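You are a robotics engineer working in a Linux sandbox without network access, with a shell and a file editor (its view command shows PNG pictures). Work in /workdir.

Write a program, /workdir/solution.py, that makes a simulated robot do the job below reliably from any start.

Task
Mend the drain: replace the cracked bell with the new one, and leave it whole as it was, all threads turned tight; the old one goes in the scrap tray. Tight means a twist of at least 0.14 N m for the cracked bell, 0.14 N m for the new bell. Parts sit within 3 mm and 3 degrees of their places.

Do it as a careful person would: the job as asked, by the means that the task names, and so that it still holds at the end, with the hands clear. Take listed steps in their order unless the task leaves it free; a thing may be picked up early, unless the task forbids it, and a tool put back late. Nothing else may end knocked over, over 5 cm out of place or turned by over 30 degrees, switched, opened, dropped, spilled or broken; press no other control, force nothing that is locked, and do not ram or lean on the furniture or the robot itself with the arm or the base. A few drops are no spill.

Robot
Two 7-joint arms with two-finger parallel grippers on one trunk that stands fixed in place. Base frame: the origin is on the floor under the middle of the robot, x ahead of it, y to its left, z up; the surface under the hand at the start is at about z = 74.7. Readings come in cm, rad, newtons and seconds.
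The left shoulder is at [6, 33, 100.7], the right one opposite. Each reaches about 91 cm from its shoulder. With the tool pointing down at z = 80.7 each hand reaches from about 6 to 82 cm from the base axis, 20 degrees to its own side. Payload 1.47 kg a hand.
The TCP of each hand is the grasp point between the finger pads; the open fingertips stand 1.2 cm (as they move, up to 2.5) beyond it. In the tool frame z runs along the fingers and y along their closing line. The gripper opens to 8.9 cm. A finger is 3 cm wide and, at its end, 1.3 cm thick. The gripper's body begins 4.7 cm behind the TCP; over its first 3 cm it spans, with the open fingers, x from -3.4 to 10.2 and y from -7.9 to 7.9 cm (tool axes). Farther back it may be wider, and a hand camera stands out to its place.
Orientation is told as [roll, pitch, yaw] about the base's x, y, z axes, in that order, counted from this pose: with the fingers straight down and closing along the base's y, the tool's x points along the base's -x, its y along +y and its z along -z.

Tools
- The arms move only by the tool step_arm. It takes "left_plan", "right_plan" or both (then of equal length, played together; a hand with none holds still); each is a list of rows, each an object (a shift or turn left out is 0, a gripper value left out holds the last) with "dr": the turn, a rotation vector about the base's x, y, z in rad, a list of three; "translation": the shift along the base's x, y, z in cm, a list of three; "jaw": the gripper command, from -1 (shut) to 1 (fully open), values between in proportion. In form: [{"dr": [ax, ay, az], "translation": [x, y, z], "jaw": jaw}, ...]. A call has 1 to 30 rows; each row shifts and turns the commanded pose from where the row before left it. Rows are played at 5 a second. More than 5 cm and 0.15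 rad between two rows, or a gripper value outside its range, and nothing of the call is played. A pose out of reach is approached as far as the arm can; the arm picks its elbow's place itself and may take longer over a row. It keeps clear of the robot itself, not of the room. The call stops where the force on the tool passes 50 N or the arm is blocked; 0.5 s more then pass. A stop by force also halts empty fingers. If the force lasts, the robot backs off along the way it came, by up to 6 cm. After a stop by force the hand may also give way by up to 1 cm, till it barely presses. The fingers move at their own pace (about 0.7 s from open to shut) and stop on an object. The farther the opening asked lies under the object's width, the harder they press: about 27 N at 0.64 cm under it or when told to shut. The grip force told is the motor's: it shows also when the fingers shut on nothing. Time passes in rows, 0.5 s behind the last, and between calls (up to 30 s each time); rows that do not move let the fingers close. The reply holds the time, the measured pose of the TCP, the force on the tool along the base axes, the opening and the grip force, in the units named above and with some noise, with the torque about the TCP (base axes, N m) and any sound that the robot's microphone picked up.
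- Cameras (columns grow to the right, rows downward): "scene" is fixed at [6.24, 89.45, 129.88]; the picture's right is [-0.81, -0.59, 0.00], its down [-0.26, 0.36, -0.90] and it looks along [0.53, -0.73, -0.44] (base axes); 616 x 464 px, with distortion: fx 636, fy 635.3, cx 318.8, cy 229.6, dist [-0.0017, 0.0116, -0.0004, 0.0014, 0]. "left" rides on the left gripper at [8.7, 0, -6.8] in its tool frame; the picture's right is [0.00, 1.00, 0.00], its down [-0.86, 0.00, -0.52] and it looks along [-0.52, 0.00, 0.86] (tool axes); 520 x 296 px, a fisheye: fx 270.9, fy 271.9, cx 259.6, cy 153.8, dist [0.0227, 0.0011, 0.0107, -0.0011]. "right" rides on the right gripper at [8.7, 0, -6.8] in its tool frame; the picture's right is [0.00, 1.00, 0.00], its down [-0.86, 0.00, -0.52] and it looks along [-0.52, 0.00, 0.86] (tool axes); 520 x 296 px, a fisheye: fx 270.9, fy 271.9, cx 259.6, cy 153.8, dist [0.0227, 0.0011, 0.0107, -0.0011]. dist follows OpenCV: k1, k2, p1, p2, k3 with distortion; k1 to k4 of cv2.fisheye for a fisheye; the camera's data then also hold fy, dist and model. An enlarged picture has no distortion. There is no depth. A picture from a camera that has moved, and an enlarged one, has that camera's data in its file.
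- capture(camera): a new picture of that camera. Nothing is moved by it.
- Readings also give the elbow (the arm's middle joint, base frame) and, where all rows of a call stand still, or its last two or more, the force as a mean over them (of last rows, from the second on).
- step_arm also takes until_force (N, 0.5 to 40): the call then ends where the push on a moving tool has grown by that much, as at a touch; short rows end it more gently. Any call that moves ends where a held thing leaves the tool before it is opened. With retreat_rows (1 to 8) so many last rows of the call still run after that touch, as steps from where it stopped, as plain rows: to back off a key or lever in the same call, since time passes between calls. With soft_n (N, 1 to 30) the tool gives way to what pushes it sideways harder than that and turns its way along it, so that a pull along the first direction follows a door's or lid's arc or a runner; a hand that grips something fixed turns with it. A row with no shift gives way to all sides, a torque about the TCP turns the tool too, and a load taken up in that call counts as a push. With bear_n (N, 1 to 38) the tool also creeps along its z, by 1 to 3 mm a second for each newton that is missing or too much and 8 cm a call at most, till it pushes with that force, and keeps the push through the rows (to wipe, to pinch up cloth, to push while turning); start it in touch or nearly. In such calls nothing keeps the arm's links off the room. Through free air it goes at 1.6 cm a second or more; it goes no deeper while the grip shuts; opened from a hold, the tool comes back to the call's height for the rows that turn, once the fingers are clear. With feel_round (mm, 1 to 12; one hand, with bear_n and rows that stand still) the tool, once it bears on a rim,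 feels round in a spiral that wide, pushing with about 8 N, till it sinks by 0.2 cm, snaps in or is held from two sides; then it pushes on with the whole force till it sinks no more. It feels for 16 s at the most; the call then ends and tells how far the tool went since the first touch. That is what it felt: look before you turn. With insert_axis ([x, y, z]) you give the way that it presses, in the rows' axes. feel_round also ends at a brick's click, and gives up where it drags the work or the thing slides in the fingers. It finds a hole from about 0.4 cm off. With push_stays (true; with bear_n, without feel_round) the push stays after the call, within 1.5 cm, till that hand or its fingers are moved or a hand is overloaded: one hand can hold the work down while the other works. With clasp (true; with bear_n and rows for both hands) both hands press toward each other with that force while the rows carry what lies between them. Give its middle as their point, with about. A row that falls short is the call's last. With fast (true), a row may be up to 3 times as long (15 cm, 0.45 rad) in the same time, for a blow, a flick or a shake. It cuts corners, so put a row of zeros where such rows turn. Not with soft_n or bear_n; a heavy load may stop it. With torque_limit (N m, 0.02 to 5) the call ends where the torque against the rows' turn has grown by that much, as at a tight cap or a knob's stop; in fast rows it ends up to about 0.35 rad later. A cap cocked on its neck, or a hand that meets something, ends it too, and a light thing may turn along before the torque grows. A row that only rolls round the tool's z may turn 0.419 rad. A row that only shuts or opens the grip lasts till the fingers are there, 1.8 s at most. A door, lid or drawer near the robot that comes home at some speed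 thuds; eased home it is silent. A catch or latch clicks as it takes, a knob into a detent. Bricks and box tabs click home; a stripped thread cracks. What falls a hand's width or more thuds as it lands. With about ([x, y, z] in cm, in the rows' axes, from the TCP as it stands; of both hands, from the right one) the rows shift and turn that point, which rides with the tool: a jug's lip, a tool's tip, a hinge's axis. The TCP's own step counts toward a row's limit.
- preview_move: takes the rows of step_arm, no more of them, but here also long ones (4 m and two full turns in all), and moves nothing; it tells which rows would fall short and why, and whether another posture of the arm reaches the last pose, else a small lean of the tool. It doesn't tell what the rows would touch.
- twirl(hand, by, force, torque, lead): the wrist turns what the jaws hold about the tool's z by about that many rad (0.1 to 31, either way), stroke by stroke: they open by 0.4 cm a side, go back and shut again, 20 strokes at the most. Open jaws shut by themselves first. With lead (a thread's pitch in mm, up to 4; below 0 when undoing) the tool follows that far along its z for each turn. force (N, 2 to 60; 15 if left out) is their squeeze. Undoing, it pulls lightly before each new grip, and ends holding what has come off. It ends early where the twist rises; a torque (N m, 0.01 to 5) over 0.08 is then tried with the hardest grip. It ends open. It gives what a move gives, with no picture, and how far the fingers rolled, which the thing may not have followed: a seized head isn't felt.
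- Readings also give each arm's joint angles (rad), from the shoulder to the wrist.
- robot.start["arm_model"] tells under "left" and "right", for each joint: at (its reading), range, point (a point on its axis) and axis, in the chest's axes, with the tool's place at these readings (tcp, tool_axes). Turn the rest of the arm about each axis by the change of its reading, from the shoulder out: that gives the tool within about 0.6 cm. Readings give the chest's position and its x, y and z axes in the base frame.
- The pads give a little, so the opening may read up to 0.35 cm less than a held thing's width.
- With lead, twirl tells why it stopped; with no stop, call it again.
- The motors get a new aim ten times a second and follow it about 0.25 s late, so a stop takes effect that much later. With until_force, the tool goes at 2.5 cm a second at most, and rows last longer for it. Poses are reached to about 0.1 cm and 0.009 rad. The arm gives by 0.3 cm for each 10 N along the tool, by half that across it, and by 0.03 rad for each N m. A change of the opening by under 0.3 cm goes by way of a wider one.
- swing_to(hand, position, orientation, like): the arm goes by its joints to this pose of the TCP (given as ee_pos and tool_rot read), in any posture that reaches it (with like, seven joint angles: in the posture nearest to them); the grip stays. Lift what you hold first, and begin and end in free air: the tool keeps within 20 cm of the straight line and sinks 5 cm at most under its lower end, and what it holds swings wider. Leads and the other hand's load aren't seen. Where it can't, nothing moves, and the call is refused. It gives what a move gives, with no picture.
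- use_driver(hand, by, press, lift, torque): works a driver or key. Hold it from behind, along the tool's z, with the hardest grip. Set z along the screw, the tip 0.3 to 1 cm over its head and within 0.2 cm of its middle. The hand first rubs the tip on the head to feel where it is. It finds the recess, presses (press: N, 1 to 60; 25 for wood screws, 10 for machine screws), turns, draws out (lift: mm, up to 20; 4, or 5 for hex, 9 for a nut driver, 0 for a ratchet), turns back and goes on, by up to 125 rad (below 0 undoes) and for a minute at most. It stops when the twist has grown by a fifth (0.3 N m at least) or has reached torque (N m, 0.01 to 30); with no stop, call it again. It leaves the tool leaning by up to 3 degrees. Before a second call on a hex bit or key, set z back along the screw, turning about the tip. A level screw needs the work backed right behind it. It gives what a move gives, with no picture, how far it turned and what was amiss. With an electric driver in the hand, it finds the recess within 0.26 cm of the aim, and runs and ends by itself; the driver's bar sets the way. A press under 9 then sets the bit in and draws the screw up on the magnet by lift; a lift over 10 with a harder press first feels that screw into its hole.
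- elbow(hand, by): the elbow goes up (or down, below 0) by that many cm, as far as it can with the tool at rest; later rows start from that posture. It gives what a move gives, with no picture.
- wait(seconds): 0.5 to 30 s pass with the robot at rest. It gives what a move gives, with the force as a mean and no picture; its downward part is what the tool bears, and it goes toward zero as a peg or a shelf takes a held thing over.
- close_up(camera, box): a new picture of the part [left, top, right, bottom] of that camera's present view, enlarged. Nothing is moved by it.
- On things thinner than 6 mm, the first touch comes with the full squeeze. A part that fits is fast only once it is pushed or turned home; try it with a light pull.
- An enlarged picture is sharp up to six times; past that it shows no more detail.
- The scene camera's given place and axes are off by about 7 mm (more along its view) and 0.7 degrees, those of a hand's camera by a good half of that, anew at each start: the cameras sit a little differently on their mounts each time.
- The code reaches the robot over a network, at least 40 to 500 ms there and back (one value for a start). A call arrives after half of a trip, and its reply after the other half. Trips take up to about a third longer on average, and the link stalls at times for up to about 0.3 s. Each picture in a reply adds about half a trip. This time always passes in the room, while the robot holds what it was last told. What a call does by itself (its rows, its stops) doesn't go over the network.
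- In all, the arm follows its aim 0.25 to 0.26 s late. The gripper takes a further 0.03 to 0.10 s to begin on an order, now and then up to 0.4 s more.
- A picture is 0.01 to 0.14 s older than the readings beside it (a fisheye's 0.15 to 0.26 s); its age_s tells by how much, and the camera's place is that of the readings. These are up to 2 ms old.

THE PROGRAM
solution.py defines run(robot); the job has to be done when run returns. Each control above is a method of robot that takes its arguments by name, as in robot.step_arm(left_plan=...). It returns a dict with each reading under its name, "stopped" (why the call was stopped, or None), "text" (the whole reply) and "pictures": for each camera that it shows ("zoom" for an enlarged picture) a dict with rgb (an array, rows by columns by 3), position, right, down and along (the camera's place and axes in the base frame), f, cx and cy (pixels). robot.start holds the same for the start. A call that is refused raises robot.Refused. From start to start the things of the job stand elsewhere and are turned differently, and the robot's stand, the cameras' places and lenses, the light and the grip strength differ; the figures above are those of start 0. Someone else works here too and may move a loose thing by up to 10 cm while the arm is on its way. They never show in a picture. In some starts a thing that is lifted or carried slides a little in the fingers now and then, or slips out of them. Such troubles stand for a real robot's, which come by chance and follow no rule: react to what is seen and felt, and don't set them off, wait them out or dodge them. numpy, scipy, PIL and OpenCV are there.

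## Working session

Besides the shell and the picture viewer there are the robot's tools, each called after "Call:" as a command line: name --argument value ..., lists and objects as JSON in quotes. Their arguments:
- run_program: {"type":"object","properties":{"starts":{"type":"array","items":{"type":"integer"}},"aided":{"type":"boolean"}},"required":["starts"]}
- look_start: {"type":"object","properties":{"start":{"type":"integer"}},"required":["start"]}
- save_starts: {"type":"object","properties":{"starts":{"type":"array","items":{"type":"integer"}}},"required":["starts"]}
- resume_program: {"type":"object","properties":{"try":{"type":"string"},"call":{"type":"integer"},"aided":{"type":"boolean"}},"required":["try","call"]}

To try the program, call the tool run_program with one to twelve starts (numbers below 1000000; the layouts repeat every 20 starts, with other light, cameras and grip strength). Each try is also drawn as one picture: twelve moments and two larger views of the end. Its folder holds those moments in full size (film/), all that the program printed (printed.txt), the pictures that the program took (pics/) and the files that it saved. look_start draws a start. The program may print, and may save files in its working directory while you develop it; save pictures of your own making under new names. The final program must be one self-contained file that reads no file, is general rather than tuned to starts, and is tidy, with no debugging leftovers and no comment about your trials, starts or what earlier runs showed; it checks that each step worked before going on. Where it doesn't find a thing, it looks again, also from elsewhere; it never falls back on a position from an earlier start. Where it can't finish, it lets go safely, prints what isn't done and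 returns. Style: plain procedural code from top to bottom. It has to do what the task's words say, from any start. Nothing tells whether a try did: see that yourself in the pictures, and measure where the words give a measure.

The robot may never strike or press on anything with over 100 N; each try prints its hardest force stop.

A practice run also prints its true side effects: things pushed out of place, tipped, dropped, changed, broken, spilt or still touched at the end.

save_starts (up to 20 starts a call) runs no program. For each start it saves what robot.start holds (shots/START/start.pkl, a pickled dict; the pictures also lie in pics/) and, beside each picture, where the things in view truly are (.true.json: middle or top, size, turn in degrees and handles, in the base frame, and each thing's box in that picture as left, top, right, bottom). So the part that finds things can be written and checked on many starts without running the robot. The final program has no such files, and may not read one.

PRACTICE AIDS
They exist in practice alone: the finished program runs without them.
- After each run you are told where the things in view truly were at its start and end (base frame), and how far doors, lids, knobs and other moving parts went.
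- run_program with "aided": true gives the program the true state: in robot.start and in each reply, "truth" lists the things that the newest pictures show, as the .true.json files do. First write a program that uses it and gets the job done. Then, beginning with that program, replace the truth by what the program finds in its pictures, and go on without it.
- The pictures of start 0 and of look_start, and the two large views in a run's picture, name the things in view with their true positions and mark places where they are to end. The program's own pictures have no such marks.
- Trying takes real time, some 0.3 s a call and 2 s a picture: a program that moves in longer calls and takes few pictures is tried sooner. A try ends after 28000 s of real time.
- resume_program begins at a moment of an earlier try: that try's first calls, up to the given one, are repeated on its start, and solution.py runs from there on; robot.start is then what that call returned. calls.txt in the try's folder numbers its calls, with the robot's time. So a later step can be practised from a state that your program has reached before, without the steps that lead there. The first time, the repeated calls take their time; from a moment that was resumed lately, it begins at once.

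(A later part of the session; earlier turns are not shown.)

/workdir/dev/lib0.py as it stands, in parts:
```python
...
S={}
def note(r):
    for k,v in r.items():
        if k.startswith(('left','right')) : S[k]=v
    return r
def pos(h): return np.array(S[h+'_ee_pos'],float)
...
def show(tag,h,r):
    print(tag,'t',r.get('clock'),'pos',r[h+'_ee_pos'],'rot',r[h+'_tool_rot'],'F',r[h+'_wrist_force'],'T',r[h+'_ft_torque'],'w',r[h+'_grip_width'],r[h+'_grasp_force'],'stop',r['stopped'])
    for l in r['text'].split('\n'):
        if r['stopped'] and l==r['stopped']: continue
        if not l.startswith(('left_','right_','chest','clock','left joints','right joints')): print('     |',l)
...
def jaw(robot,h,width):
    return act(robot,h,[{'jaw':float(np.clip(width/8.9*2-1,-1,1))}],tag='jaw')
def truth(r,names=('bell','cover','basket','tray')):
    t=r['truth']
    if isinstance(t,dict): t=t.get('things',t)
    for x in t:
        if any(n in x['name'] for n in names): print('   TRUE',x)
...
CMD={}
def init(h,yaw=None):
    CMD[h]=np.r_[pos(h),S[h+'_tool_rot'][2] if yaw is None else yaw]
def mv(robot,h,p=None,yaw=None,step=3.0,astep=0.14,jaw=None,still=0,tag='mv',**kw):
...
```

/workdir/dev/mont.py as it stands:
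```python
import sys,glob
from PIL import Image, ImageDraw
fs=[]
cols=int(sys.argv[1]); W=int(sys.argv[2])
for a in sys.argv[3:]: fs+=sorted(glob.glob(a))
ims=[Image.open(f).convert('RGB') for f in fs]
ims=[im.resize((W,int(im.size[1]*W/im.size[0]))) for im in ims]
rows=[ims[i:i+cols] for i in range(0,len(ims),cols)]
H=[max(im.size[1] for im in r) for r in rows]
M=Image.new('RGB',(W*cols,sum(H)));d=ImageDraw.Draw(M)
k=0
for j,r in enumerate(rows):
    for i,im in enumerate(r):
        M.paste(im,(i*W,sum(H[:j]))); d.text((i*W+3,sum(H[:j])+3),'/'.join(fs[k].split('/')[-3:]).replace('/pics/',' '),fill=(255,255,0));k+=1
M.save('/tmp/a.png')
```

Call:
resume_program --try "runs/005_start0" --call 87 --aided true

```text
start 0: the program ran to its end; ended at 146 s after 25 calls; force stops 0; side effects: trap bell is still touched; picture: runs/006_start0/film.png
truly, at the start (base frame, cm): strainer basket middle [45.0, 15.0, 85.2], turned -90.0 degrees; slotted drain cover middle [45.0, 15.0, 87.9], turned -90.0 degrees; new bell middle [42.6, -11.1, 77.1], turned -159.0 degrees; trap scrap top [58.3, -6.6, 75.1], turned -116.0 degrees; scrap tray middle [58.3, -6.6, 76.2], turned -116.0 degrees; brass finial middle [34.5, -33.5, 75.7], turned 90.0 degrees; brass finial middle [41.0, -33.5, 75.7], turned 90.0 degrees; round bean tin middle [40.0, 51.0, 75.8], turned -90.0 degrees; brass finial middle [47.5, -33.5, 75.7], turned 90.0 degrees; leaflet middle [73.0, 31.0, 88.0], turned -100.0 degrees; brass finial middle [54.0, -33.5, 75.7], turned 90.0 degrees
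truly, at the end (base frame, cm): strainer basket middle [29.8, 37.0, 76.0], turned -90.0 degrees; slotted drain cover middle [46.1, 36.8, 75.9], turned -90.0 degrees; new bell middle [45.1, 15.0, 92.5], turned 0.0 degrees; cracked bell middle [58.2, -6.6, 77.5], turned -180.0 degrees; trap scrap top [58.3, -6.6, 75.1], turned -116.0 degrees; round bean tin middle [40.0, 51.0, 75.8], turned -90.0 degrees; scrap tray middle [58.3, -6.6, 76.2], turned -116.0 degrees; leaflet middle [73.0, 31.0, 88.0], turned -100.0 degrees; green gift box right inner wall middle [42.0, 62.9, 74.8], turned to 0.0 degrees (shut 90.0, open 0.0); green gift box right wall top middle [42.0, 66.3, 74.8], turned to 0.0 degrees (shut 90.0, open 0.0); green gift box right front ear middle [33.3, 70.7, 74.8], turned to -0.0 degrees (shut 90.0, open 0.0); green gift box right outer wall middle [42.0, 69.7, 74.8], turned to -0.0 degrees (shut 90.0, open 0.0); green gift box right back ear middle [50.6, 70.7, 74.8], turned to 0.0 degrees (shut 90.0, open 0.0)
truly, parts that move: green gift box right inner wall turns from 90 (shut) to 0 (open) degrees: 0 at the start, 0 to 0 on the way, 0 at the end; green gift box right wall top turns from 90 (shut) to 0 (open) degrees: 0 at the start, 0 to 0 on the way, 0 at the end; green gift box right front ear turns from 90 (shut) to 0 (open) degrees: -0 at the start, -0 to -0 on the way, -0 at the end; green gift box right outer wall turns from 90 (shut) to 0 (open) degrees: -0 at the start, -0 to -0 on the way, -0 at the end; green gift box right back ear turns from 90 (shut) to 0 (open) degrees: 0 at the start, 0 to 0 on the way, 0 at the end
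w 1.21 27.3 stop None
mv[58.3 -6.6 83.  -0. ] t 117.6 pos [58.34, -6.75, 83.02] rot [0.0, 0.0, 0.002] F [-0.4, -0.4, -0.9] T [0.04, 0.0, -0.03] w 1.21 27.2 stop None
mv[58.3  -6.6  81.17 -0.  ] t 119.6 pos [58.27, -6.61, 81.17] rot [0.0, 0.0, 0.004] F [-0.4, -0.1, 0.6] T [0.0, 0.0, 0.03] w 1.21 26.8 stop stopped in row 7 (right hand): the force on the tool changed by as much as was asked; the commanded pose now lies on the row's line, as far along as the tool got
jaw t 120.8 pos [58.27, -6.61, 81.17] rot [0.0, 0.0, 0.004] F [0.2, -0.2, 0.4] T [0.0, -0.02, 0.01] w 3.45 0.0 stop None
mv[58.3 -6.6 96.  -0. ] t 122.5 pos [58.34, -6.68, 95.9] rot [-0.002, 0.0, 0.004] F [0.7, 0.1, -0.7] T [0.0, 0.01, 0.0] w 3.45 0.0 stop None
   TRUE {'name': 'cracked bell', 'centre': [58.2, -6.6, 77.5], 'size': [7.3, 7.3, 4.8], 'yaw': -180.0, 'tilt': 0, 'foot_top_z': [75.1, 79.9]}
mv[47. 15. 97. -0.] t 125.1 pos [47.21, 14.93, 97.06] rot [-0.001, -0.002, -0.002] F [0.9, -0.4, -0.3] T [0.01, 0.04, -0.01] w 3.45 0.1 stop None
mv[41. 15. 93. -0.] t 126.8 pos [41.02, 14.89, 93.16] rot [-0.001, 0.0, 0.0] F [1.2, 0.0, -0.6] T [0.0, -0.06, 0.01] w 3.45 0.1 stop None
mv[ 42.6  -11.1   96.    -2.78] t 131.6 pos [42.66, -11.23, 95.99] rot [-0.005, 0.004, -2.777] F [0.0, -0.5, -0.5] T [0.02, -0.01, 0.01] w 3.45 0.0 stop None
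mv[ 42.6  -11.1   83.    -2.78] t 133.5 pos [42.67, -11.15, 82.89] rot [-0.003, 0.002, -2.773] F [-0.9, -1.0, 0.0] T [-0.04, 0.0, 0.01] w 3.45 0.0 stop None
mv[ 42.6  -11.1   80.35  -2.78] t 136.6 pos [42.61, -11.27, 80.35] rot [-0.003, 0.002, -2.773] F [-0.3, -0.2, 0.6] T [-0.03, 0.01, 0.04] w 3.52 0.0 stop stopped in row 11 (right hand): the force on the tool changed by as much as was asked; the commanded pose now lies on the row's line, as far along as the tool got
mv[ 42.6  -11.1   80.75  -2.78] t 137.4 pos [42.59, -11.28, 80.68] rot [-0.003, 0.004, -2.771] F [0.1, 0.5, 0.6] T [-0.02, 0.0, 0.04] w 3.49 0.1 stop None
jaw t 138.8 pos [42.65, -11.39, 80.67] rot [-0.003, 0.004, -2.773] F [-0.4, 0.2, -0.2] T [0.0, -0.01, -0.03] w 1.2 26.1 stop None
mv[ 42.6  -11.1   96.    -2.78] t 141.3 pos [42.4, -11.2, 96.12] rot [-0.002, 0.0, -2.773] F [-0.4, 0.5, -0.4] T [-0.02, 0.0, 0.0] w 1.2 26.9 stop None
mv[45. 15. 96.  0.] t 145.9 pos [45.17, 15.0, 95.98] rot [-0.004, -0.002, 0.005] F [0.0, 0.6, 0.7] T [-0.01, 0.02, 0.0] w 1.2 27.2 stop None
   TRUE {'name': 'new bell', 'centre': [45.1, 15.0, 92.5], 'size': [7.3, 7.3, 4.8], 'yaw': 0.0, 'tilt': 0, 'foot_top_z': [90.0, 94.9]}
```

```bash
cd /workdir; cat runs/006_start0/calls.txt | tail -4| tr '\n' ';';  python3 dev/mont.py 3 520 'runs/006_start0/pics/*.png'
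```

```text
109 141.3 s step_arm;110 145.9 s step_arm;111 146.1 s capture;112 146.3 s close_up;
```

View /tmp/a.png

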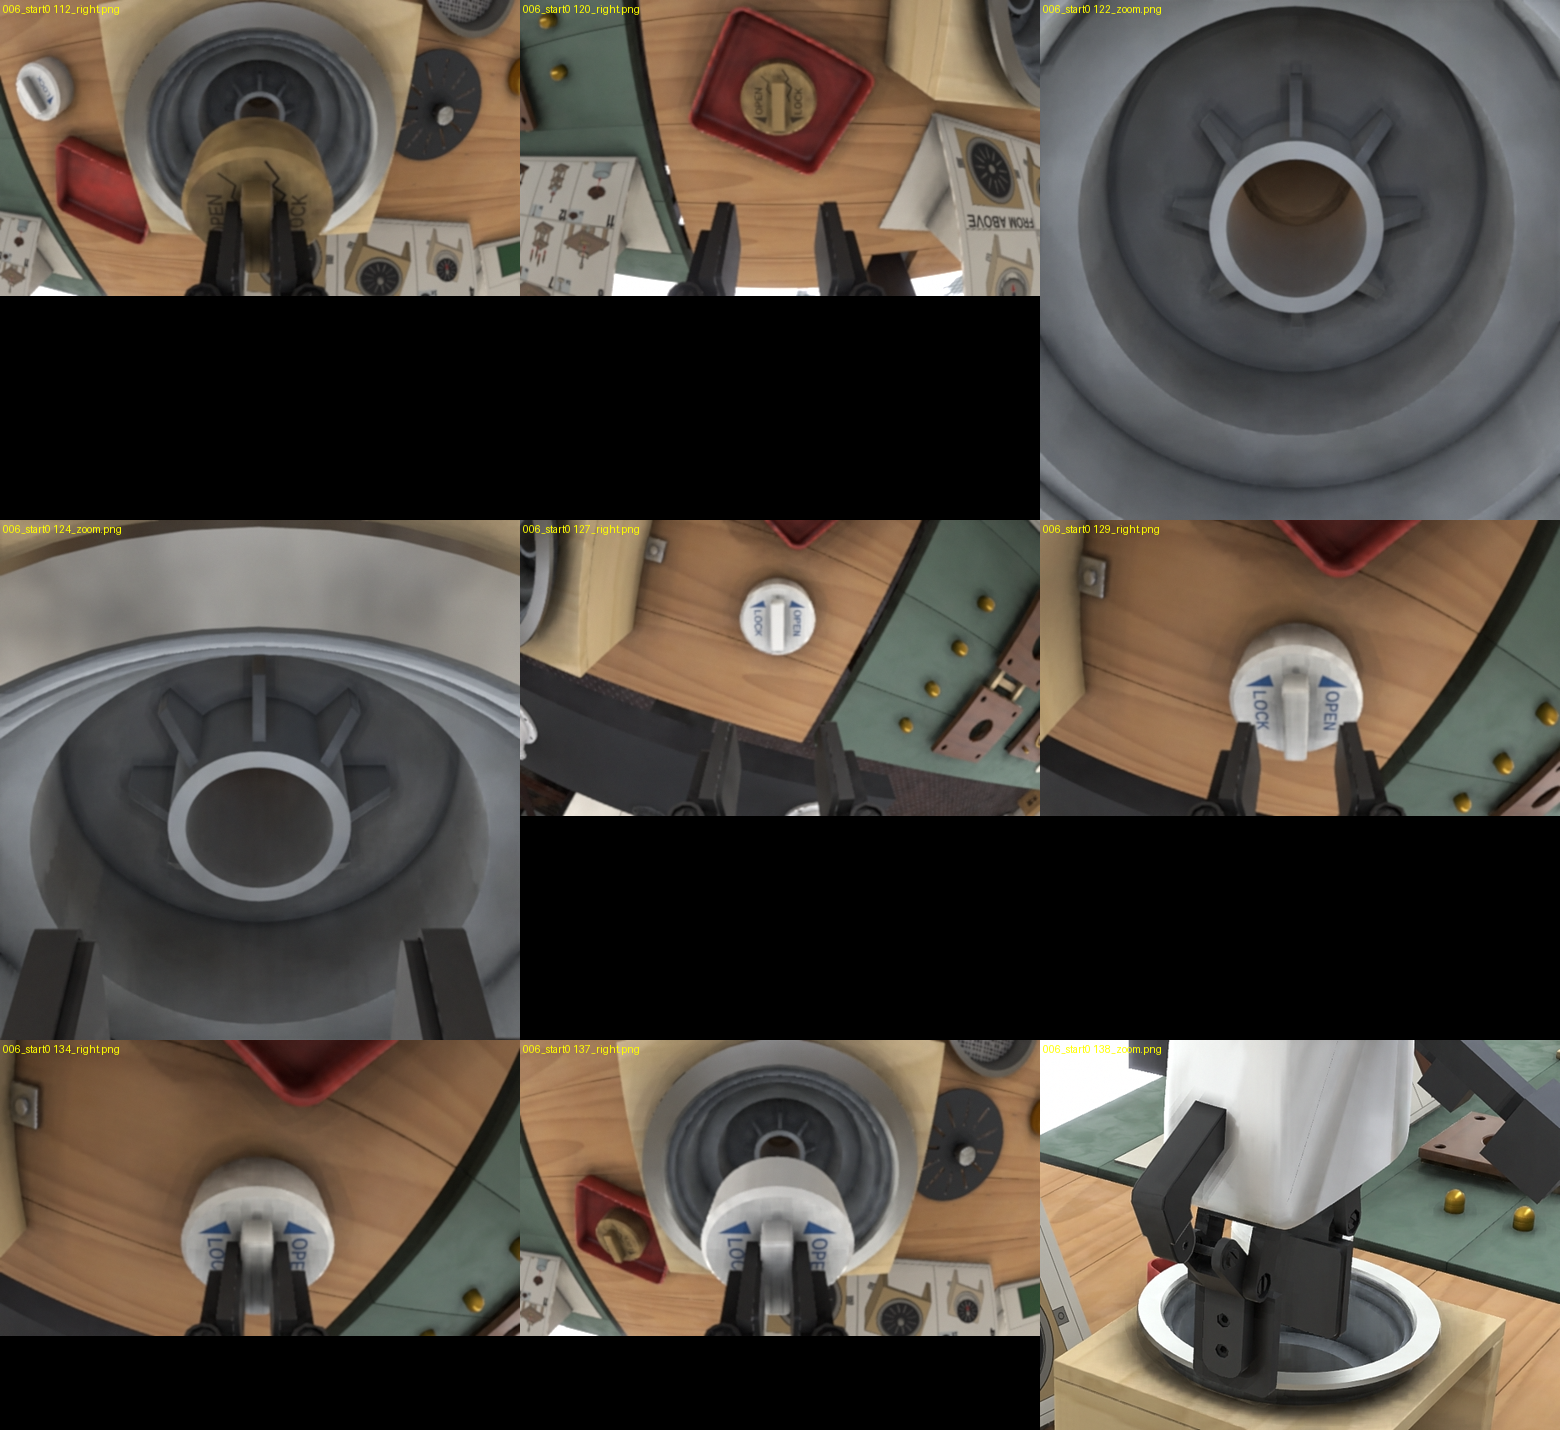

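```bash
cd /workdir/dev; cat > e5.py <<'E'
def run(robot):
    note(robot.wait(seconds=0.5))
    R='right'; L='left'; init(R); init(L)
    pi=np.pi
    mv(robot,R,[45,15,88],yaw=-0.6,step=1.5)
    mv(robot,R,[45,15,84],step=0.3,until_force=4)
    truth(robot.capture(camera=R),('new',))
    for i in range(26):
        r=mv(robot,R,yaw=CMD[R][3]-pi/18,astep=0.09,still=2,bear_n=4,torque_limit=0.25)
        if i%2==0 or r['stopped']: truth(robot.capture(camera=R),('new',))
        if r['stopped']: break
    show('w',R,robot.wait(seconds=1))
E
cat lib0.py e5.py > ../solution.py
```

```text
(no output)
```

Call:
resume_program --try "runs/006_start0" --call 110 --aided true

```text
start 0: the program ran to its end; ended at 169 s after 21 calls; force stops 0; side effects: trap bell is still touched; picture: runs/007_start0/film.png
truly, at the start (base frame, cm): strainer basket middle [45.0, 15.0, 85.2], turned -90.0 degrees; slotted drain cover middle [45.0, 15.0, 87.9], turned -90.0 degrees; new bell middle [42.6, -11.1, 77.1], turned -159.0 degrees; trap scrap top [58.3, -6.6, 75.1], turned -116.0 degrees; scrap tray middle [58.3, -6.6, 76.2], turned -116.0 degrees; brass finial middle [34.5, -33.5, 75.7], turned 90.0 degrees; brass finial middle [41.0, -33.5, 75.7], turned 90.0 degrees; round bean tin middle [40.0, 51.0, 75.8], turned -90.0 degrees; brass finial middle [47.5, -33.5, 75.7], turned 90.0 degrees; leaflet middle [73.0, 31.0, 88.0], turned -100.0 degrees; brass finial middle [54.0, -33.5, 75.7], turned 90.0 degrees
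truly, at the end (base frame, cm): strainer basket middle [29.8, 37.0, 76.0], turned -90.0 degrees; slotted drain cover middle [46.1, 36.8, 75.9], turned -90.0 degrees; new bell middle [45.0, 15.0, 81.4], turned -124.0 degrees; cracked bell middle [58.2, -6.6, 77.5], turned -180.0 degrees; scrap tray middle [58.3, -6.6, 76.2], turned -116.0 degrees; round bean tin middle [40.0, 51.0, 75.8], turned -90.0 degrees; leaflet middle [73.0, 31.0, 88.0], turned -100.0 degrees; green gift box right inner wall middle [42.0, 62.9, 74.8], turned to 0.0 degrees (shut 90.0, open 0.0); green gift box right wall top middle [42.0, 66.3, 74.8], turned to 0.0 degrees (shut 90.0, open 0.0); green gift box right front ear middle [33.3, 70.7, 74.8], turned to -0.0 degrees (shut 90.0, open 0.0); green gift box right outer wall middle [42.0, 69.7, 74.8], turned to -0.0 degrees (shut 90.0, open 0.0); green gift box right back ear middle [50.6, 70.7, 74.8], turned to 0.0 degrees (shut 90.0, open 0.0)
truly, parts that move: green gift box right inner wall turns from 90 (shut) to 0 (open) degrees: 0 at the start, 0 to 0 on the way, 0 at the end; green gift box right wall top turns from 90 (shut) to 0 (open) degrees: 0 at the start, 0 to 0 on the way, 0 at the end; green gift box right front ear turns from 90 (shut) to 0 (open) degrees: -0 at the start, -0 to -0 on the way, -0 at the end; green gift box right outer wall turns from 90 (shut) to 0 (open) degrees: -0 at the start, -0 to -0 on the way, -0 at the end; green gift box right back ear turns from 90 (shut) to 0 (open) degrees: 0 at the start, 0 to 0 on the way, 0 at the end
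, -0.004, -0.768] F [1.0, -0.2, 3.7] T [0.06, -0.04, -0.02] w 1.19 27.2 stop None
   TRUE {'name': 'new bell', 'centre': [45.0, 15.0, 81.7], 'size': [7.3, 7.3, 4.8], 'yaw': -44.0, 'tilt': 0, 'foot_top_z': [79.3, 84.1]}
mv[45.   15.   85.19 -0.95] t 154.7 pos [45.02, 14.94, 85.19] rot [0.005, -0.003, -0.948] F [2.2, 0.5, 3.5] T [0.04, -0.13, 0.03] w 1.19 26.8 stop None
mv[45.   15.   85.15 -1.12] t 156.2 pos [45.01, 14.94, 85.15] rot [0.005, -0.003, -1.119] F [1.1, -2.3, 3.5] T [0.02, -0.07, 0.02] w 1.19 26.8 stop None
   TRUE {'name': 'new bell', 'centre': [45.0, 15.0, 81.6], 'size': [7.3, 7.3, 4.8], 'yaw': -64.0, 'tilt': 0, 'foot_top_z': [79.2, 84.0]}
mv[45.   15.   85.12 -1.3 ] t 157.8 pos [45.02, 14.96, 85.12] rot [0.005, -0.002, -1.297] F [1.3, -0.5, 4.4] T [-0.25, -0.04, 0.01] w 1.19 26.9 stop None
mv[45.   15.   85.09 -1.47] t 159.3 pos [45.0, 14.96, 85.09] rot [0.007, -0.004, -1.471] F [1.7, -2.6, 5.1] T [-0.12, 0.05, 0.03] w 1.19 26.9 stop None
   TRUE {'name': 'new bell', 'centre': [45.0, 15.0, 81.5], 'size': [7.3, 7.3, 4.8], 'yaw': -84.0, 'tilt': 0, 'foot_top_z': [79.1, 83.9]}
mv[45.   15.   85.06 -1.64] t 160.9 pos [44.98, 14.94, 85.06] rot [0.005, -0.002, -1.642] F [1.0, -1.4, 5.9] T [-0.08, 0.06, 0.03] w 1.19 26.7 stop None
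mv[45.   15.   85.03 -1.82] t 162.4 pos [44.98, 14.94, 85.03] rot [0.005, -0.002, -1.82] F [2.3, 0.5, 2.5] T [-0.06, 0.08, 0.04] w 1.19 26.8 stop None
   TRUE {'name': 'new bell', 'centre': [45.0, 15.0, 81.5], 'size': [7.3, 7.3, 4.8], 'yaw': -104.0, 'tilt': 0, 'foot_top_z': [79.1, 83.9]}
mv[45.   15.   85.01 -1.99] t 164.0 pos [44.97, 14.96, 85.01] rot [0.003, 0.0, -1.991] F [1.9, -1.2, 3.0] T [-0.05, 0.08, 0.13] w 1.19 26.7 stop None
mv[45.   15.   84.97 -2.16] t 165.5 pos [44.96, 14.97, 84.97] rot [0.004, 0.0, -2.161] F [2.1, -0.7, 2.4] T [-0.05, 0.09, 0.14] w 1.19 26.7 stop None
   TRUE {'name': 'new bell', 'centre': [45.0, 15.0, 81.4], 'size': [7.3, 7.3, 4.8], 'yaw': -124.0, 'tilt': 0, 'foot_top_z': [79.0, 83.8]}
mv[45.   15.   84.97 -2.18] t 166.7 pos [44.95, 14.96, 84.97] rot [0.007, 0.0, -2.178] F [1.6, 0.4, 0.5] T [0.02, -0.04, 0.18] w 1.24 27.0 stop stopped in row 2 (right hand): the torque grew by the amount asked; the commanded pose is now the measured one
   TRUE {'name': 'new bell', 'centre': [45.0, 15.0, 81.4], 'size': [7.3, 7.3, 4.8], 'yaw': -124.0, 'tilt': 0, 'foot_top_z': [79.0, 83.8]}
w t 168.5 pos [44.95, 14.96, 84.97] rot [0.006, 0.0, -2.176] F [0.3, 0.5, 0.3] T [-0.02, -0.01, 0.29] w 1.2 26.9 stop None
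```

```bash
cd /workdir/dev; cat > a1.py <<'E'
pi=np.pi
LOG=[]
def quiet(tag,h,r):
    extra=[l for l in r['text'].split('\n') if not l.startswith(('left_','right_','chest','clock','left joints','right joints')) and 'changed by as much' not in l]
    if extra or tag.startswith('!'): print(tag,'t',r.get('clock'),r[h+'_ee_pos'],r[h+'_tool_rot'],'F',r[h+'_wrist_force'],'T',r[h+'_ft_torque'],'w',r[h+'_grip_width'],r[h+'_grasp_force'],extra)
show=quiet
def snap(robot,h,tag,box=None):
    r=robot.capture(camera=h) if box is None else robot.close_up(camera=h,box=box)
    p=r['pictures'][h if box is None else 'zoom']
    t=r['truth']; t=t.get('things',t) if isinstance(t,dict) else t
    p=dict(p); p['rgb']=cv2.imencode('.png',p['rgb'])[1]
    LOG.append(dict(tag=tag,hand=h,pic=p,truth=t,pos=pos(h),rpy=S[h+'_tool_rot'],w=S[h+'_grip_width']))
    for x in t:
        n=x['name']
        if n in KNOWN and n not in HELD and 'centre' in x:
            o=KNOWN[n]
            if np.linalg.norm(np.array(o['centre'])-x['centre'])>0.25 or abs((o['yaw']-x['yaw']+180)%360-180)>2: print('MOVED',tag,n,o['centre'],o['yaw'],'->',x['centre'],x['yaw'],x['tilt'])
        if 'centre' in x and 'tilt' in x: KNOWN[n]=x
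        if n in HELD: print('  held',tag,n,np.round(np.array(x['centre'])-pos(h),2),'yaw',round((x['yaw']-np.degrees(S[h+'_tool_rot'][2]))%360),'tilt',x['tilt'],'w',S[h+'_grip_width'])
    return r
KNOWN={};HELD=set()
def K(n): return np.array(KNOWN[n]['centre'])
def lost(h): return S[h+'_grip_width']<0.5
def pick(robot,h,n,top,yaw,width):
    mv(robot,h,[*CMD[h][:2],max(CMD[h][2],95)])
    for k in range(4):
        c=K(n); y=yaw()
        mv(robot,h,[c[0],c[1],max(95,c[2]+14)],yaw=y,jaw=width/8.9*2-1)
        snap(robot,h,n+' high')
        if np.linalg.norm(K(n)-c)>0.3: continue
        mv(robot,h,[c[0],c[1],c[2]+top+6])
        snap(robot,h,n+' near')
        if np.linalg.norm(K(n)-c)>0.3: mv(robot,h,[c[0],c[1],95]); continue
        mv(robot,h,[c[0],c[1],c[2]+top+1.5],step=1.5)
        mv(robot,h,[c[0],c[1],c[2]+top-2],step=0.3,until_force=3,tag='!touch '+n)
        mv(robot,h,CMD[h][:3]+[0,0,0.45])
        snap(robot,h,n+' at')
        if np.linalg.norm(K(n)-c)>0.3: mv(robot,h,[c[0],c[1],95]); continue
        jaw(robot,h,0); HELD.add(n); snap(robot,h,n+' gripped')
        return
def carry(robot,h,n,xy,zhigh,zlow,yaw=None,release=True):
    for tag,p,y in (('lifted',[*CMD[h][:2],zhigh],None),('carried',[*xy,zhigh],yaw),('lowered',[*xy,zlow+1.5],None)):
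        r=mv(robot,h,p,yaw=y,step=2.5); snap(robot,h,n+' '+tag)
        if lost(h) or r['stopped']:
            show('!LOST',h,note(robot.wait(seconds=1))); HELD.clear(); KNOWN[n]=dict(KNOWN[n],centre=[0,0,0]); snap(robot,h,n+' lost'); snap(robot,h,n+' lost'); robot.capture(camera='scene')
            raise RuntimeError('lost')
    mv(robot,h,[*xy,zlow-2],step=0.3,until_force=3,tag='!set '+n); snap(robot,h,n+' down')
    if release: letgo(robot,h,n)
def letgo(robot,h,n):
    jaw(robot,h,4); snap(robot,h,n+' released'); HELD.clear()
    mv(robot,h,[*CMD[h][:2],97]); snap(robot,h,n+' left')
def job(robot):
    note(robot.start); L,R='left','right'; init(L); init(R)
    t=robot.start['truth']; t=t.get('things',t) if isinstance(t,dict) else t
    for x in t:
        if 'tilt' in x: KNOWN[x['name']]=x
    C,B,O,N='slotted drain cover','strainer basket','cracked bell','new bell'
    d=K(C)[:2]
    mv(robot,R,[d[0]-3,d[1]-34,104],yaw=0); snap(robot,R,'right side')
    mv(robot,L,[d[0]-2,d[1]+24,108],yaw=0); snap(robot,L,'left side')
    for y,z in ((0,104),(pi/2,100),(pi,102)):
        mv(robot,L,[d[0],d[1],z],yaw=y); snap(robot,L,'calib'); snap(robot,L,'calib zoom',[130,0,390,260])
    pick(robot,L,C,1.5,lambda:0,4.2); carry(robot,L,C,d+[2,22.5],93,78.1)
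    pick(robot,L,B,1.5,lambda:0,4.2); carry(robot,L,B,d+[-13.3,21],94,78.1)
    mv(robot,L,[d[0]-8,d[1]+30,104])
    for y,z in ((0,104),(-pi/2,100),(-pi,102)):
        mv(robot,R,[d[0],d[1],z],yaw=y); snap(robot,R,'calib'); snap(robot,R,'calib zoom',[130,0,390,260])
    pick(robot,R,O,3.3,lambda:-pi/2,3.5)
    r=mv(robot,R,CMD[R][:3]+[0,0,0.3],yaw=0.1,astep=0.1,tag='!unscrew')
    carry(robot,R,O,K('scrap tray')[:2],94,81.1,yaw=0)
    def by():
        y=np.radians(KNOWN[N]['yaw']); return (y-0.3)%pi+0.3-pi
    pick(robot,R,N,3.3,by,3.5)
    carry(robot,R,N,d,94,85.3,yaw=0,release=False)
    mv(robot,R,yaw=-2.0,astep=0.07,bear_n=4,torque_limit=0.3,tag='!screw'); show('!wait',R,note(robot.wait(seconds=1)))
    letgo(robot,R,N)
    mv(robot,R,[d[0]-3,d[1]-34,104],yaw=0); snap(robot,R,'right side')
    pick(robot,L,B,1.5,lambda:0,4.2); carry(robot,L,B,d,94,87.1)
    pick(robot,L,C,1.5,lambda:0,4.2); carry(robot,L,C,d,93,89.8)
def run(robot):
    try: job(robot)
    except RuntimeError as e: print('GAVE UP',e)
    pickle.dump(LOG,open('log.pkl','wb'))
    print('\n'*3+' '*1500)
E
cat lib0.py a1.py > ../solution.py
```

```text
(no output)
```

Call:
run_program --starts '[1,2,3,4]' --aided true

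```text
start 1: the program ran to its end; ended at 205 s after 166 calls; force stops 0; side effects: none; picture: runs/008_start1/film.png
truly, at the start (base frame, cm): strainer basket middle [45.0, 10.0, 85.2], turned -90.0 degrees; slotted drain cover middle [45.0, 10.0, 87.9], turned -90.0 degrees; new bell middle [38.7, -16.1, 77.1], turned -139.0 degrees; trap scrap top [54.9, -13.2, 75.1], turned -89.0 degrees; scrap tray middle [54.9, -13.2, 76.2], turned -89.0 degrees; brass finial middle [41.0, -38.5, 75.7], turned 90.0 degrees; brass finial middle [47.5, -38.5, 75.7], turned 90.0 degrees; brass finial middle [34.5, -38.5, 75.7], turned 90.0 degrees; brass finial middle [54.0, -38.5, 75.7], turned 90.0 degrees; leaflet middle [67.8, 29.6, 88.0], turned -94.0 degrees
truly, at the end (base frame, cm): strainer basket middle [45.1, 9.8, 85.2], turned -90.0 degrees; slotted drain cover middle [45.0, 9.8, 88.2], turned -90.0 degrees; cracked bell middle [55.2, -13.1, 77.5], turned 0.0 degrees; trap scrap top [54.9, -13.2, 75.1], turned -89.0 degrees; brass finial middle [41.0, -38.5, 75.7], turned 90.0 degrees; brass finial middle [47.5, -38.5, 75.7], turned 90.0 degrees; brass finial middle [34.5, -38.5, 75.7], turned 90.0 degrees; leaflet middle [67.8, 29.6, 88.0], turned -94.0 degrees; scrap tray middle [54.9, -13.2, 76.2], turned -89.0 degrees; brass finial middle [54.0, -38.5, 75.7], turned 90.0 degrees; square wooden plate middle [38.5, -51.5, 76.6], turned -90.0 degrees; shelf rest middle [46.5, -51.5, 75.4], turned -90.0 degrees; square wooden plate middle [54.5, -51.5, 76.6], turned -90.0 degrees; round bean tin middle [40.0, 46.0, 75.8], turned -90.0 degrees
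truly, parts that move: green gift box right inner wall turns from 90 (shut) to 0 (open) degrees: 0 at the start, 0 to 0 on the way, 0 at the end; green gift box right wall top turns from 90 (shut) to 0 (open) degrees: 0 at the start, 0 to 0 on the way, 0 at the end; green gift box right outer wall turns from 90 (shut) to 0 (open) degrees: -0 at the start, -0 to -0 on the way, -0 at the end; green gift box right back ear turns from 90 (shut) to 0 (open) degrees: 0 at the start, 0 to 0 on the way, 0 at the end; green gift box right front ear turns from 90 (shut) to 0 (open) degrees: -0 at the start, -0 to -0 on the way, -0 at the end; green gift box right lid wing turns from 90 (shut) to 0 (open) degrees: 0 at the start, 0 to 0 on the way, 0 at the end
l [47.5, -38.5, 75.7] 90.0 -> [34.5, -38.5, 75.7] 90.0 0
MOVED slotted drain cover released brass finial [34.5, -38.5, 75.7] 90.0 -> [54.0, -38.5, 75.7] 90.0 0
MOVED slotted drain cover released square wooden plate [54.5, -51.5, 76.6] -90.0 -> [38.5, -51.5, 76.6] -90.0 0
MOVED slotted drain cover released square wooden plate [38.5, -51.5, 76.6] -90.0 -> [54.5, -51.5, 76.6] -90.0 0
MOVED slotted drain cover left brass finial [54.0, -38.5, 75.7] 90.0 -> [41.0, -38.5, 75.7] 90.0 0
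MOVED slotted drain cover left brass finial [41.0, -38.5, 75.7] 90.0 -> [47.5, -38.5, 75.7] 90.0 0
MOVED slotted drain cover left brass finial [47.5, -38.5, 75.7] 90.0 -> [34.5, -38.5, 75.7] 90.0 0
MOVED slotted drain cover left brass finial [34.5, -38.5, 75.7] 90.0 -> [54.0, -38.5, 75.7] 90.0 0
MOVED slotted drain cover left square wooden plate [54.5, -51.5, 76.6] -90.0 -> [38.5, -51.5, 76.6] -90.0 0
MOVED slotted drain cover left square wooden plate [38.5, -51.5, 76.6] -90.0 -> [54.5, -51.5, 76.6] -90.0 0

start 2: the program ran to its end; ended at 132 s after 89 calls; force stops 0; side effects: none; picture: runs/008_start2/film.png
truly, at the start (base frame, cm): strainer basket middle [45.0, 10.0, 85.2], turned -90.0 degrees; slotted drain cover middle [45.0, 10.0, 87.9], turned -90.0 degrees; new bell middle [41.0, -15.7, 77.1], turned 151.0 degrees; trap scrap top [63.6, -8.8, 75.1], turned -57.0 degrees; brass finial middle [41.0, -38.5, 75.7], turned 90.0 degrees; brass finial middle [47.5, -38.5, 75.7], turned 90.0 degrees; brass finial middle [34.5, -38.5, 75.7], turned 90.0 degrees; scrap tray middle [63.6, -8.8, 76.2], turned -57.0 degrees; brass finial middle [54.0, -38.5, 75.7], turned 90.0 degrees; round bean tin middle [40.0, 46.0, 75.8], turned -90.0 degrees; leaflet middle [70.4, 33.5, 88.0], turned -92.0 degrees; square wooden plate middle [38.5, -51.5, 76.6], turned -90.0 degrees; shelf rest middle [46.5, -51.5, 75.4], turned -90.0 degrees
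truly, at the end (base frame, cm): strainer basket middle [31.8, 30.9, 76.0], turned -90.0 degrees; slotted drain cover middle [47.1, 32.3, 75.9], turned -90.0 degrees; new bell middle [41.0, -15.7, 77.1], turned 151.0 degrees; cracked bell middle [47.8, 9.4, 83.9], turned -28.0 degrees; trap scrap top [63.6, -8.8, 75.1], turned -57.0 degrees; scrap tray middle [63.6, -8.8, 76.2], turned -57.0 degrees; round bean tin middle [40.0, 46.0, 75.8], turned -90.0 degrees; green gift box right inner wall middle [42.0, 57.9, 74.8], turned to 0.0 degrees (shut 90.0, open 0.0); green gift box right wall top middle [42.0, 61.3, 74.8], turned to 0.0 degrees (shut 90.0, open 0.0); leaflet middle [70.4, 33.5, 88.0], turned -92.0 degrees; green gift box right outer wall middle [42.0, 64.7, 74.8], turned to -0.0 degrees (shut 90.0, open 0.0); green gift box right front ear middle [33.3, 65.7, 74.8], turned to -0.0 degrees (shut 90.0, open 0.0); green gift box right back ear middle [50.6, 65.7, 74.8], turned to 0.0 degrees (shut 90.0, open 0.0); brass finial middle [54.0, -38.5, 75.7], turned 90.0 degrees; brass finial middle [47.5, -38.5, 75.7], turned 90.0 degrees
truly, parts that move: green gift box right inner wall turns from 90 (shut) to 0 (open) degrees: 0 at the start, 0 to 0 on the way, 0 at the end; green gift box right wall top turns from 90 (shut) to 0 (open) degrees: 0 at the start, 0 to 0 on the way, 0 at the end; green gift box right outer wall turns from 90 (shut) to 0 (open) degrees: -0 at the start, -0 to -0 on the way, -0 at the end; green gift box right back ear turns from 90 (shut) to 0 (open) degrees: 0 at the start, 0 to 0 on the way, 0 at the end; green gift box right front ear turns from 90 (shut) to 0 (open) degrees: -0 at the start, -0 to -0 on the way, -0 at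 the end; green gift box right lid wing turns from 90 (shut) to 0 (open) degrees: 0 at the start, 0 to 0 on the way, 0 at the end
1 1.61e+00 9.40e+01 5.00e-02] t 127.2 [53.13, 1.45, 93.74] [0.002, 0.004, 0.051] F [1.0, -1.9, 0.1] T [0.15, 0.06, 0.0] w 0.0 18.5 ['stopped in row 7 (right hand): the held thing left the tool; the commanded pose is now the measured one']
  held cracked bell carried cracked bell [-5.33  7.95 -9.84] yaw 329 tilt 140 w 0.0
MOVED cracked bell carried brass finial [54.0, -38.5, 75.7] 90.0 -> [47.5, -38.5, 75.7] 90.0 0
!LOST t 129.8 [52.94, 1.73, 93.73] [0.002, 0.005, 0.054] F [0.7, -0.2, 0.5] T [0.01, -0.04, -0.01] w 0.0 18.5 []
MOVED cracked bell lost cracked bell [0, 0, 0] -28.0 -> [47.8, 9.4, 83.9] -28.0 140
MOVED cracked bell lost brass finial [47.5, -38.5, 75.7] 90.0 -> [54.0, -38.5, 75.7] 90.0 0
MOVED cracked bell lost brass finial [54.0, -38.5, 75.7] 90.0 -> [47.5, -38.5, 75.7] 90.0 0
MOVED cracked bell lost brass finial [47.5, -38.5, 75.7] 90.0 -> [54.0, -38.5, 75.7] 90.0 0
MOVED cracked bell lost brass finial [54.0, -38.5, 75.7] 90.0 -> [47.5, -38.5, 75.7] 90.0 0
GAVE UP lost

start 3: the program ran to its end; ended at 187 s after 160 calls; force stops 0; side effects: none; picture: runs/008_start3/film.png
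truly, at the start (base frame, cm): strainer basket middle [40.0, 10.0, 85.2], turned -90.0 degrees; slotted drain cover middle [40.0, 10.0, 87.9], turned -90.0 degrees; new bell middle [29.9, -6.9, 77.1], turned 37.0 degrees; trap scrap top [47.9, -11.4, 75.1], turned -71.0 degrees; leaflet middle [61.0, 24.5, 88.0], turned -85.0 degrees; scrap tray middle [47.9, -11.4, 76.2], turned -71.0 degrees; brass finial middle [42.5, -38.5, 75.7], turned 90.0 degrees; brass finial middle [49.0, -38.5, 75.7], turned 90.0 degrees; brass finial middle [36.0, -38.5, 75.7], turned 90.0 degrees; brass finial middle [29.5, -38.5, 75.7], turned 90.0 degrees; round bean tin middle [35.0, 46.0, 75.8], turned -90.0 degrees; square wooden plate middle [49.5, -51.5, 76.6], turned -90.0 degrees; shelf rest middle [41.5, -51.5, 75.4], turned -90.0 degrees
truly, at the end (base frame, cm): strainer basket middle [40.1, 9.8, 85.2], turned -90.0 degrees; slotted drain cover middle [42.0, 32.0, 75.9], turned -90.0 degrees; new bell middle [40.0, 10.0, 81.4], turned 75.0 degrees; cracked bell middle [47.8, -11.5, 77.5], turned 0.0 degrees; trap scrap top [47.9, -11.4, 75.1], turned -71.0 degrees; leaflet middle [61.0, 24.5, 88.0], turned -85.0 degrees; round bean tin middle [35.0, 46.0, 75.8], turned -90.0 degrees; green gift box right inner wall middle [37.0, 57.9, 74.8], turned to 0.0 degrees (shut 90.0, open 0.0); brass finial middle [36.0, -38.5, 75.7], turned 90.0 degrees; brass finial middle [42.5, -38.5, 75.7], turned 90.0 degrees; brass finial middle [29.5, -38.5, 75.7], turned 90.0 degrees; scrap tray middle [47.9, -11.4, 76.2], turned -71.0 degrees; green gift box right wall top middle [37.0, 61.3, 74.8], turned to 0.0 degrees (shut 90.0, open 0.0); brass finial middle [49.0, -38.5, 75.7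], turned 90.0 degrees; green gift box right outer wall middle [37.0, 64.7, 74.8], turned to -0.0 degrees (shut 90.0, open 0.0); green gift box right back ear middle [45.6, 65.7, 74.8], turned to 0.0 degrees (shut 90.0, open 0.0)
truly, parts that move: green gift box right inner wall turns from 90 (shut) to 0 (open) degrees: 0 at the start, 0 to 0 on the way, 0 at the end; green gift box right wall top turns from 90 (shut) to 0 (open) degrees: 0 at the start, 0 to 0 on the way, 0 at the end; green gift box right outer wall turns from 90 (shut) to 0 (open) degrees: -0 at the start, -0 to -0 on the way, -0 at the end; green gift box right back ear turns from 90 (shut) to 0 (open) degrees: 0 at the start, 0 to 0 on the way, 0 at the end; green gift box right front ear turns from 90 (shut) to 0 (open) degrees: -0 at the start, -0 to -0 on the way, -0 at the end; green gift box right lid wing turns from 90 (shut) to 0 (open) degrees: 0 at the start, 0 to 0 on the way, 0 at the end
, 32.22, 91.44] [0.0, -0.007, -0.007] F [-1.4, 0.1, -0.1] T [0.01, -0.01, 0.02] w 0.0 17.2 []
MOVED slotted drain cover lost slotted drain cover [0, 0, 0] -90.0 -> [42.0, 32.0, 75.9] -90.0 0
MOVED slotted drain cover lost brass finial [49.0, -38.5, 75.7] 90.0 -> [36.0, -38.5, 75.7] 90.0 0
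MOVED slotted drain cover lost brass finial [36.0, -38.5, 75.7] 90.0 -> [42.5, -38.5, 75.7] 90.0 0
MOVED slotted drain cover lost brass finial [42.5, -38.5, 75.7] 90.0 -> [29.5, -38.5, 75.7] 90.0 0
MOVED slotted drain cover lost brass finial [29.5, -38.5, 75.7] 90.0 -> [49.0, -38.5, 75.7] 90.0 0
MOVED slotted drain cover lost brass finial [49.0, -38.5, 75.7] 90.0 -> [36.0, -38.5, 75.7] 90.0 0
MOVED slotted drain cover lost brass finial [36.0, -38.5, 75.7] 90.0 -> [42.5, -38.5, 75.7] 90.0 0
MOVED slotted drain cover lost brass finial [42.5, -38.5, 75.7] 90.0 -> [29.5, -38.5, 75.7] 90.0 0
MOVED slotted drain cover lost brass finial [29.5, -38.5, 75.7] 90.0 -> [49.0, -38.5, 75.7] 90.0 0
GAVE UP lost

start 4: the program ran to its end; ended at 211 s after 173 calls; force stops 0; side effects: none; picture: runs/008_start4/film.png
truly, at the start (base frame, cm): strainer basket middle [40.0, 10.0, 85.2], turned -90.0 degrees; slotted drain cover middle [40.0, 10.0, 87.9], turned -90.0 degrees; new bell middle [28.0, -8.0, 77.1], turned -172.0 degrees; trap scrap top [53.9, -13.4, 75.1], turned -127.0 degrees; scrap tray middle [53.9, -13.4, 76.2], turned -127.0 degrees; brass finial middle [42.5, -38.5, 75.7], turned 90.0 degrees; brass finial middle [49.0, -38.5, 75.7], turned 90.0 degrees; brass finial middle [36.0, -38.5, 75.7], turned 90.0 degrees; brass finial middle [29.5, -38.5, 75.7], turned 90.0 degrees; leaflet middle [62.2, 30.4, 88.0], turned -89.0 degrees
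truly, at the end (base frame, cm): strainer basket middle [40.0, 9.9, 85.2], turned -90.0 degrees; slotted drain cover middle [40.0, 10.0, 87.9], turned -89.0 degrees; new bell middle [40.0, 10.0, 81.4], turned 90.0 degrees; cracked bell middle [53.8, -13.4, 77.5], turned 0.0 degrees; trap scrap top [53.9, -13.4, 75.1], turned -127.0 degrees; brass finial middle [36.0, -38.5, 75.7], turned 90.0 degrees; brass finial middle [42.5, -38.5, 75.7], turned 90.0 degrees; brass finial middle [29.5, -38.5, 75.7], turned 90.0 degrees; leaflet middle [62.2, 30.4, 88.0], turned -89.0 degrees; brass finial middle [49.0, -38.5, 75.7], turned 90.0 degrees; scrap tray middle [53.9, -13.4, 76.2], turned -127.0 degrees; square wooden plate middle [33.5, -51.5, 76.6], turned -90.0 degrees; shelf rest middle [41.5, -51.5, 75.4], turned -90.0 degrees; square wooden plate middle [49.5, -51.5, 76.6], turned -90.0 degrees; round bean tin middle [35.0, 46.0, 75.8], turned -90.0 degrees
truly, parts that move: green gift box right inner wall turns from 90 (shut) to 0 (open) degrees: 0 at the start, 0 to 0 on the way, 0 at the end; green gift box right wall top turns from 90 (shut) to 0 (open) degrees: 0 at the start, 0 to 0 on the way, 0 at the end; green gift box right outer wall turns from 90 (shut) to 0 (open) degrees: -0 at the start, -0 to -0 on the way, -0 at the end; green gift box right back ear turns from 90 (shut) to 0 (open) degrees: 0 at the start, 0 to 0 on the way, 0 at the end; green gift box right front ear turns from 90 (shut) to 0 (open) degrees: -0 at the start, -0 to -0 on the way, -0 at the end; green gift box right lid wing turns from 90 (shut) to 0 (open) degrees: 0 at the start, 0 to 0 on the way, 0 at the end
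l [42.5, -38.5, 75.7] 90.0 -> [29.5, -38.5, 75.7] 90.0 0
MOVED slotted drain cover released brass finial [29.5, -38.5, 75.7] 90.0 -> [49.0, -38.5, 75.7] 90.0 0
MOVED slotted drain cover released square wooden plate [49.5, -51.5, 76.6] -90.0 -> [33.5, -51.5, 76.6] -90.0 0
MOVED slotted drain cover released square wooden plate [33.5, -51.5, 76.6] -90.0 -> [49.5, -51.5, 76.6] -90.0 0
MOVED slotted drain cover left brass finial [49.0, -38.5, 75.7] 90.0 -> [36.0, -38.5, 75.7] 90.0 0
MOVED slotted drain cover left brass finial [36.0, -38.5, 75.7] 90.0 -> [42.5, -38.5, 75.7] 90.0 0
MOVED slotted drain cover left brass finial [42.5, -38.5, 75.7] 90.0 -> [29.5, -38.5, 75.7] 90.0 0
MOVED slotted drain cover left brass finial [29.5, -38.5, 75.7] 90.0 -> [49.0, -38.5, 75.7] 90.0 0
MOVED slotted drain cover left square wooden plate [49.5, -51.5, 76.6] -90.0 -> [33.5, -51.5, 76.6] -90.0 0
MOVED slotted drain cover left square wooden plate [33.5, -51.5, 76.6] -90.0 -> [49.5, -51.5, 76.6] -90.0 0
```

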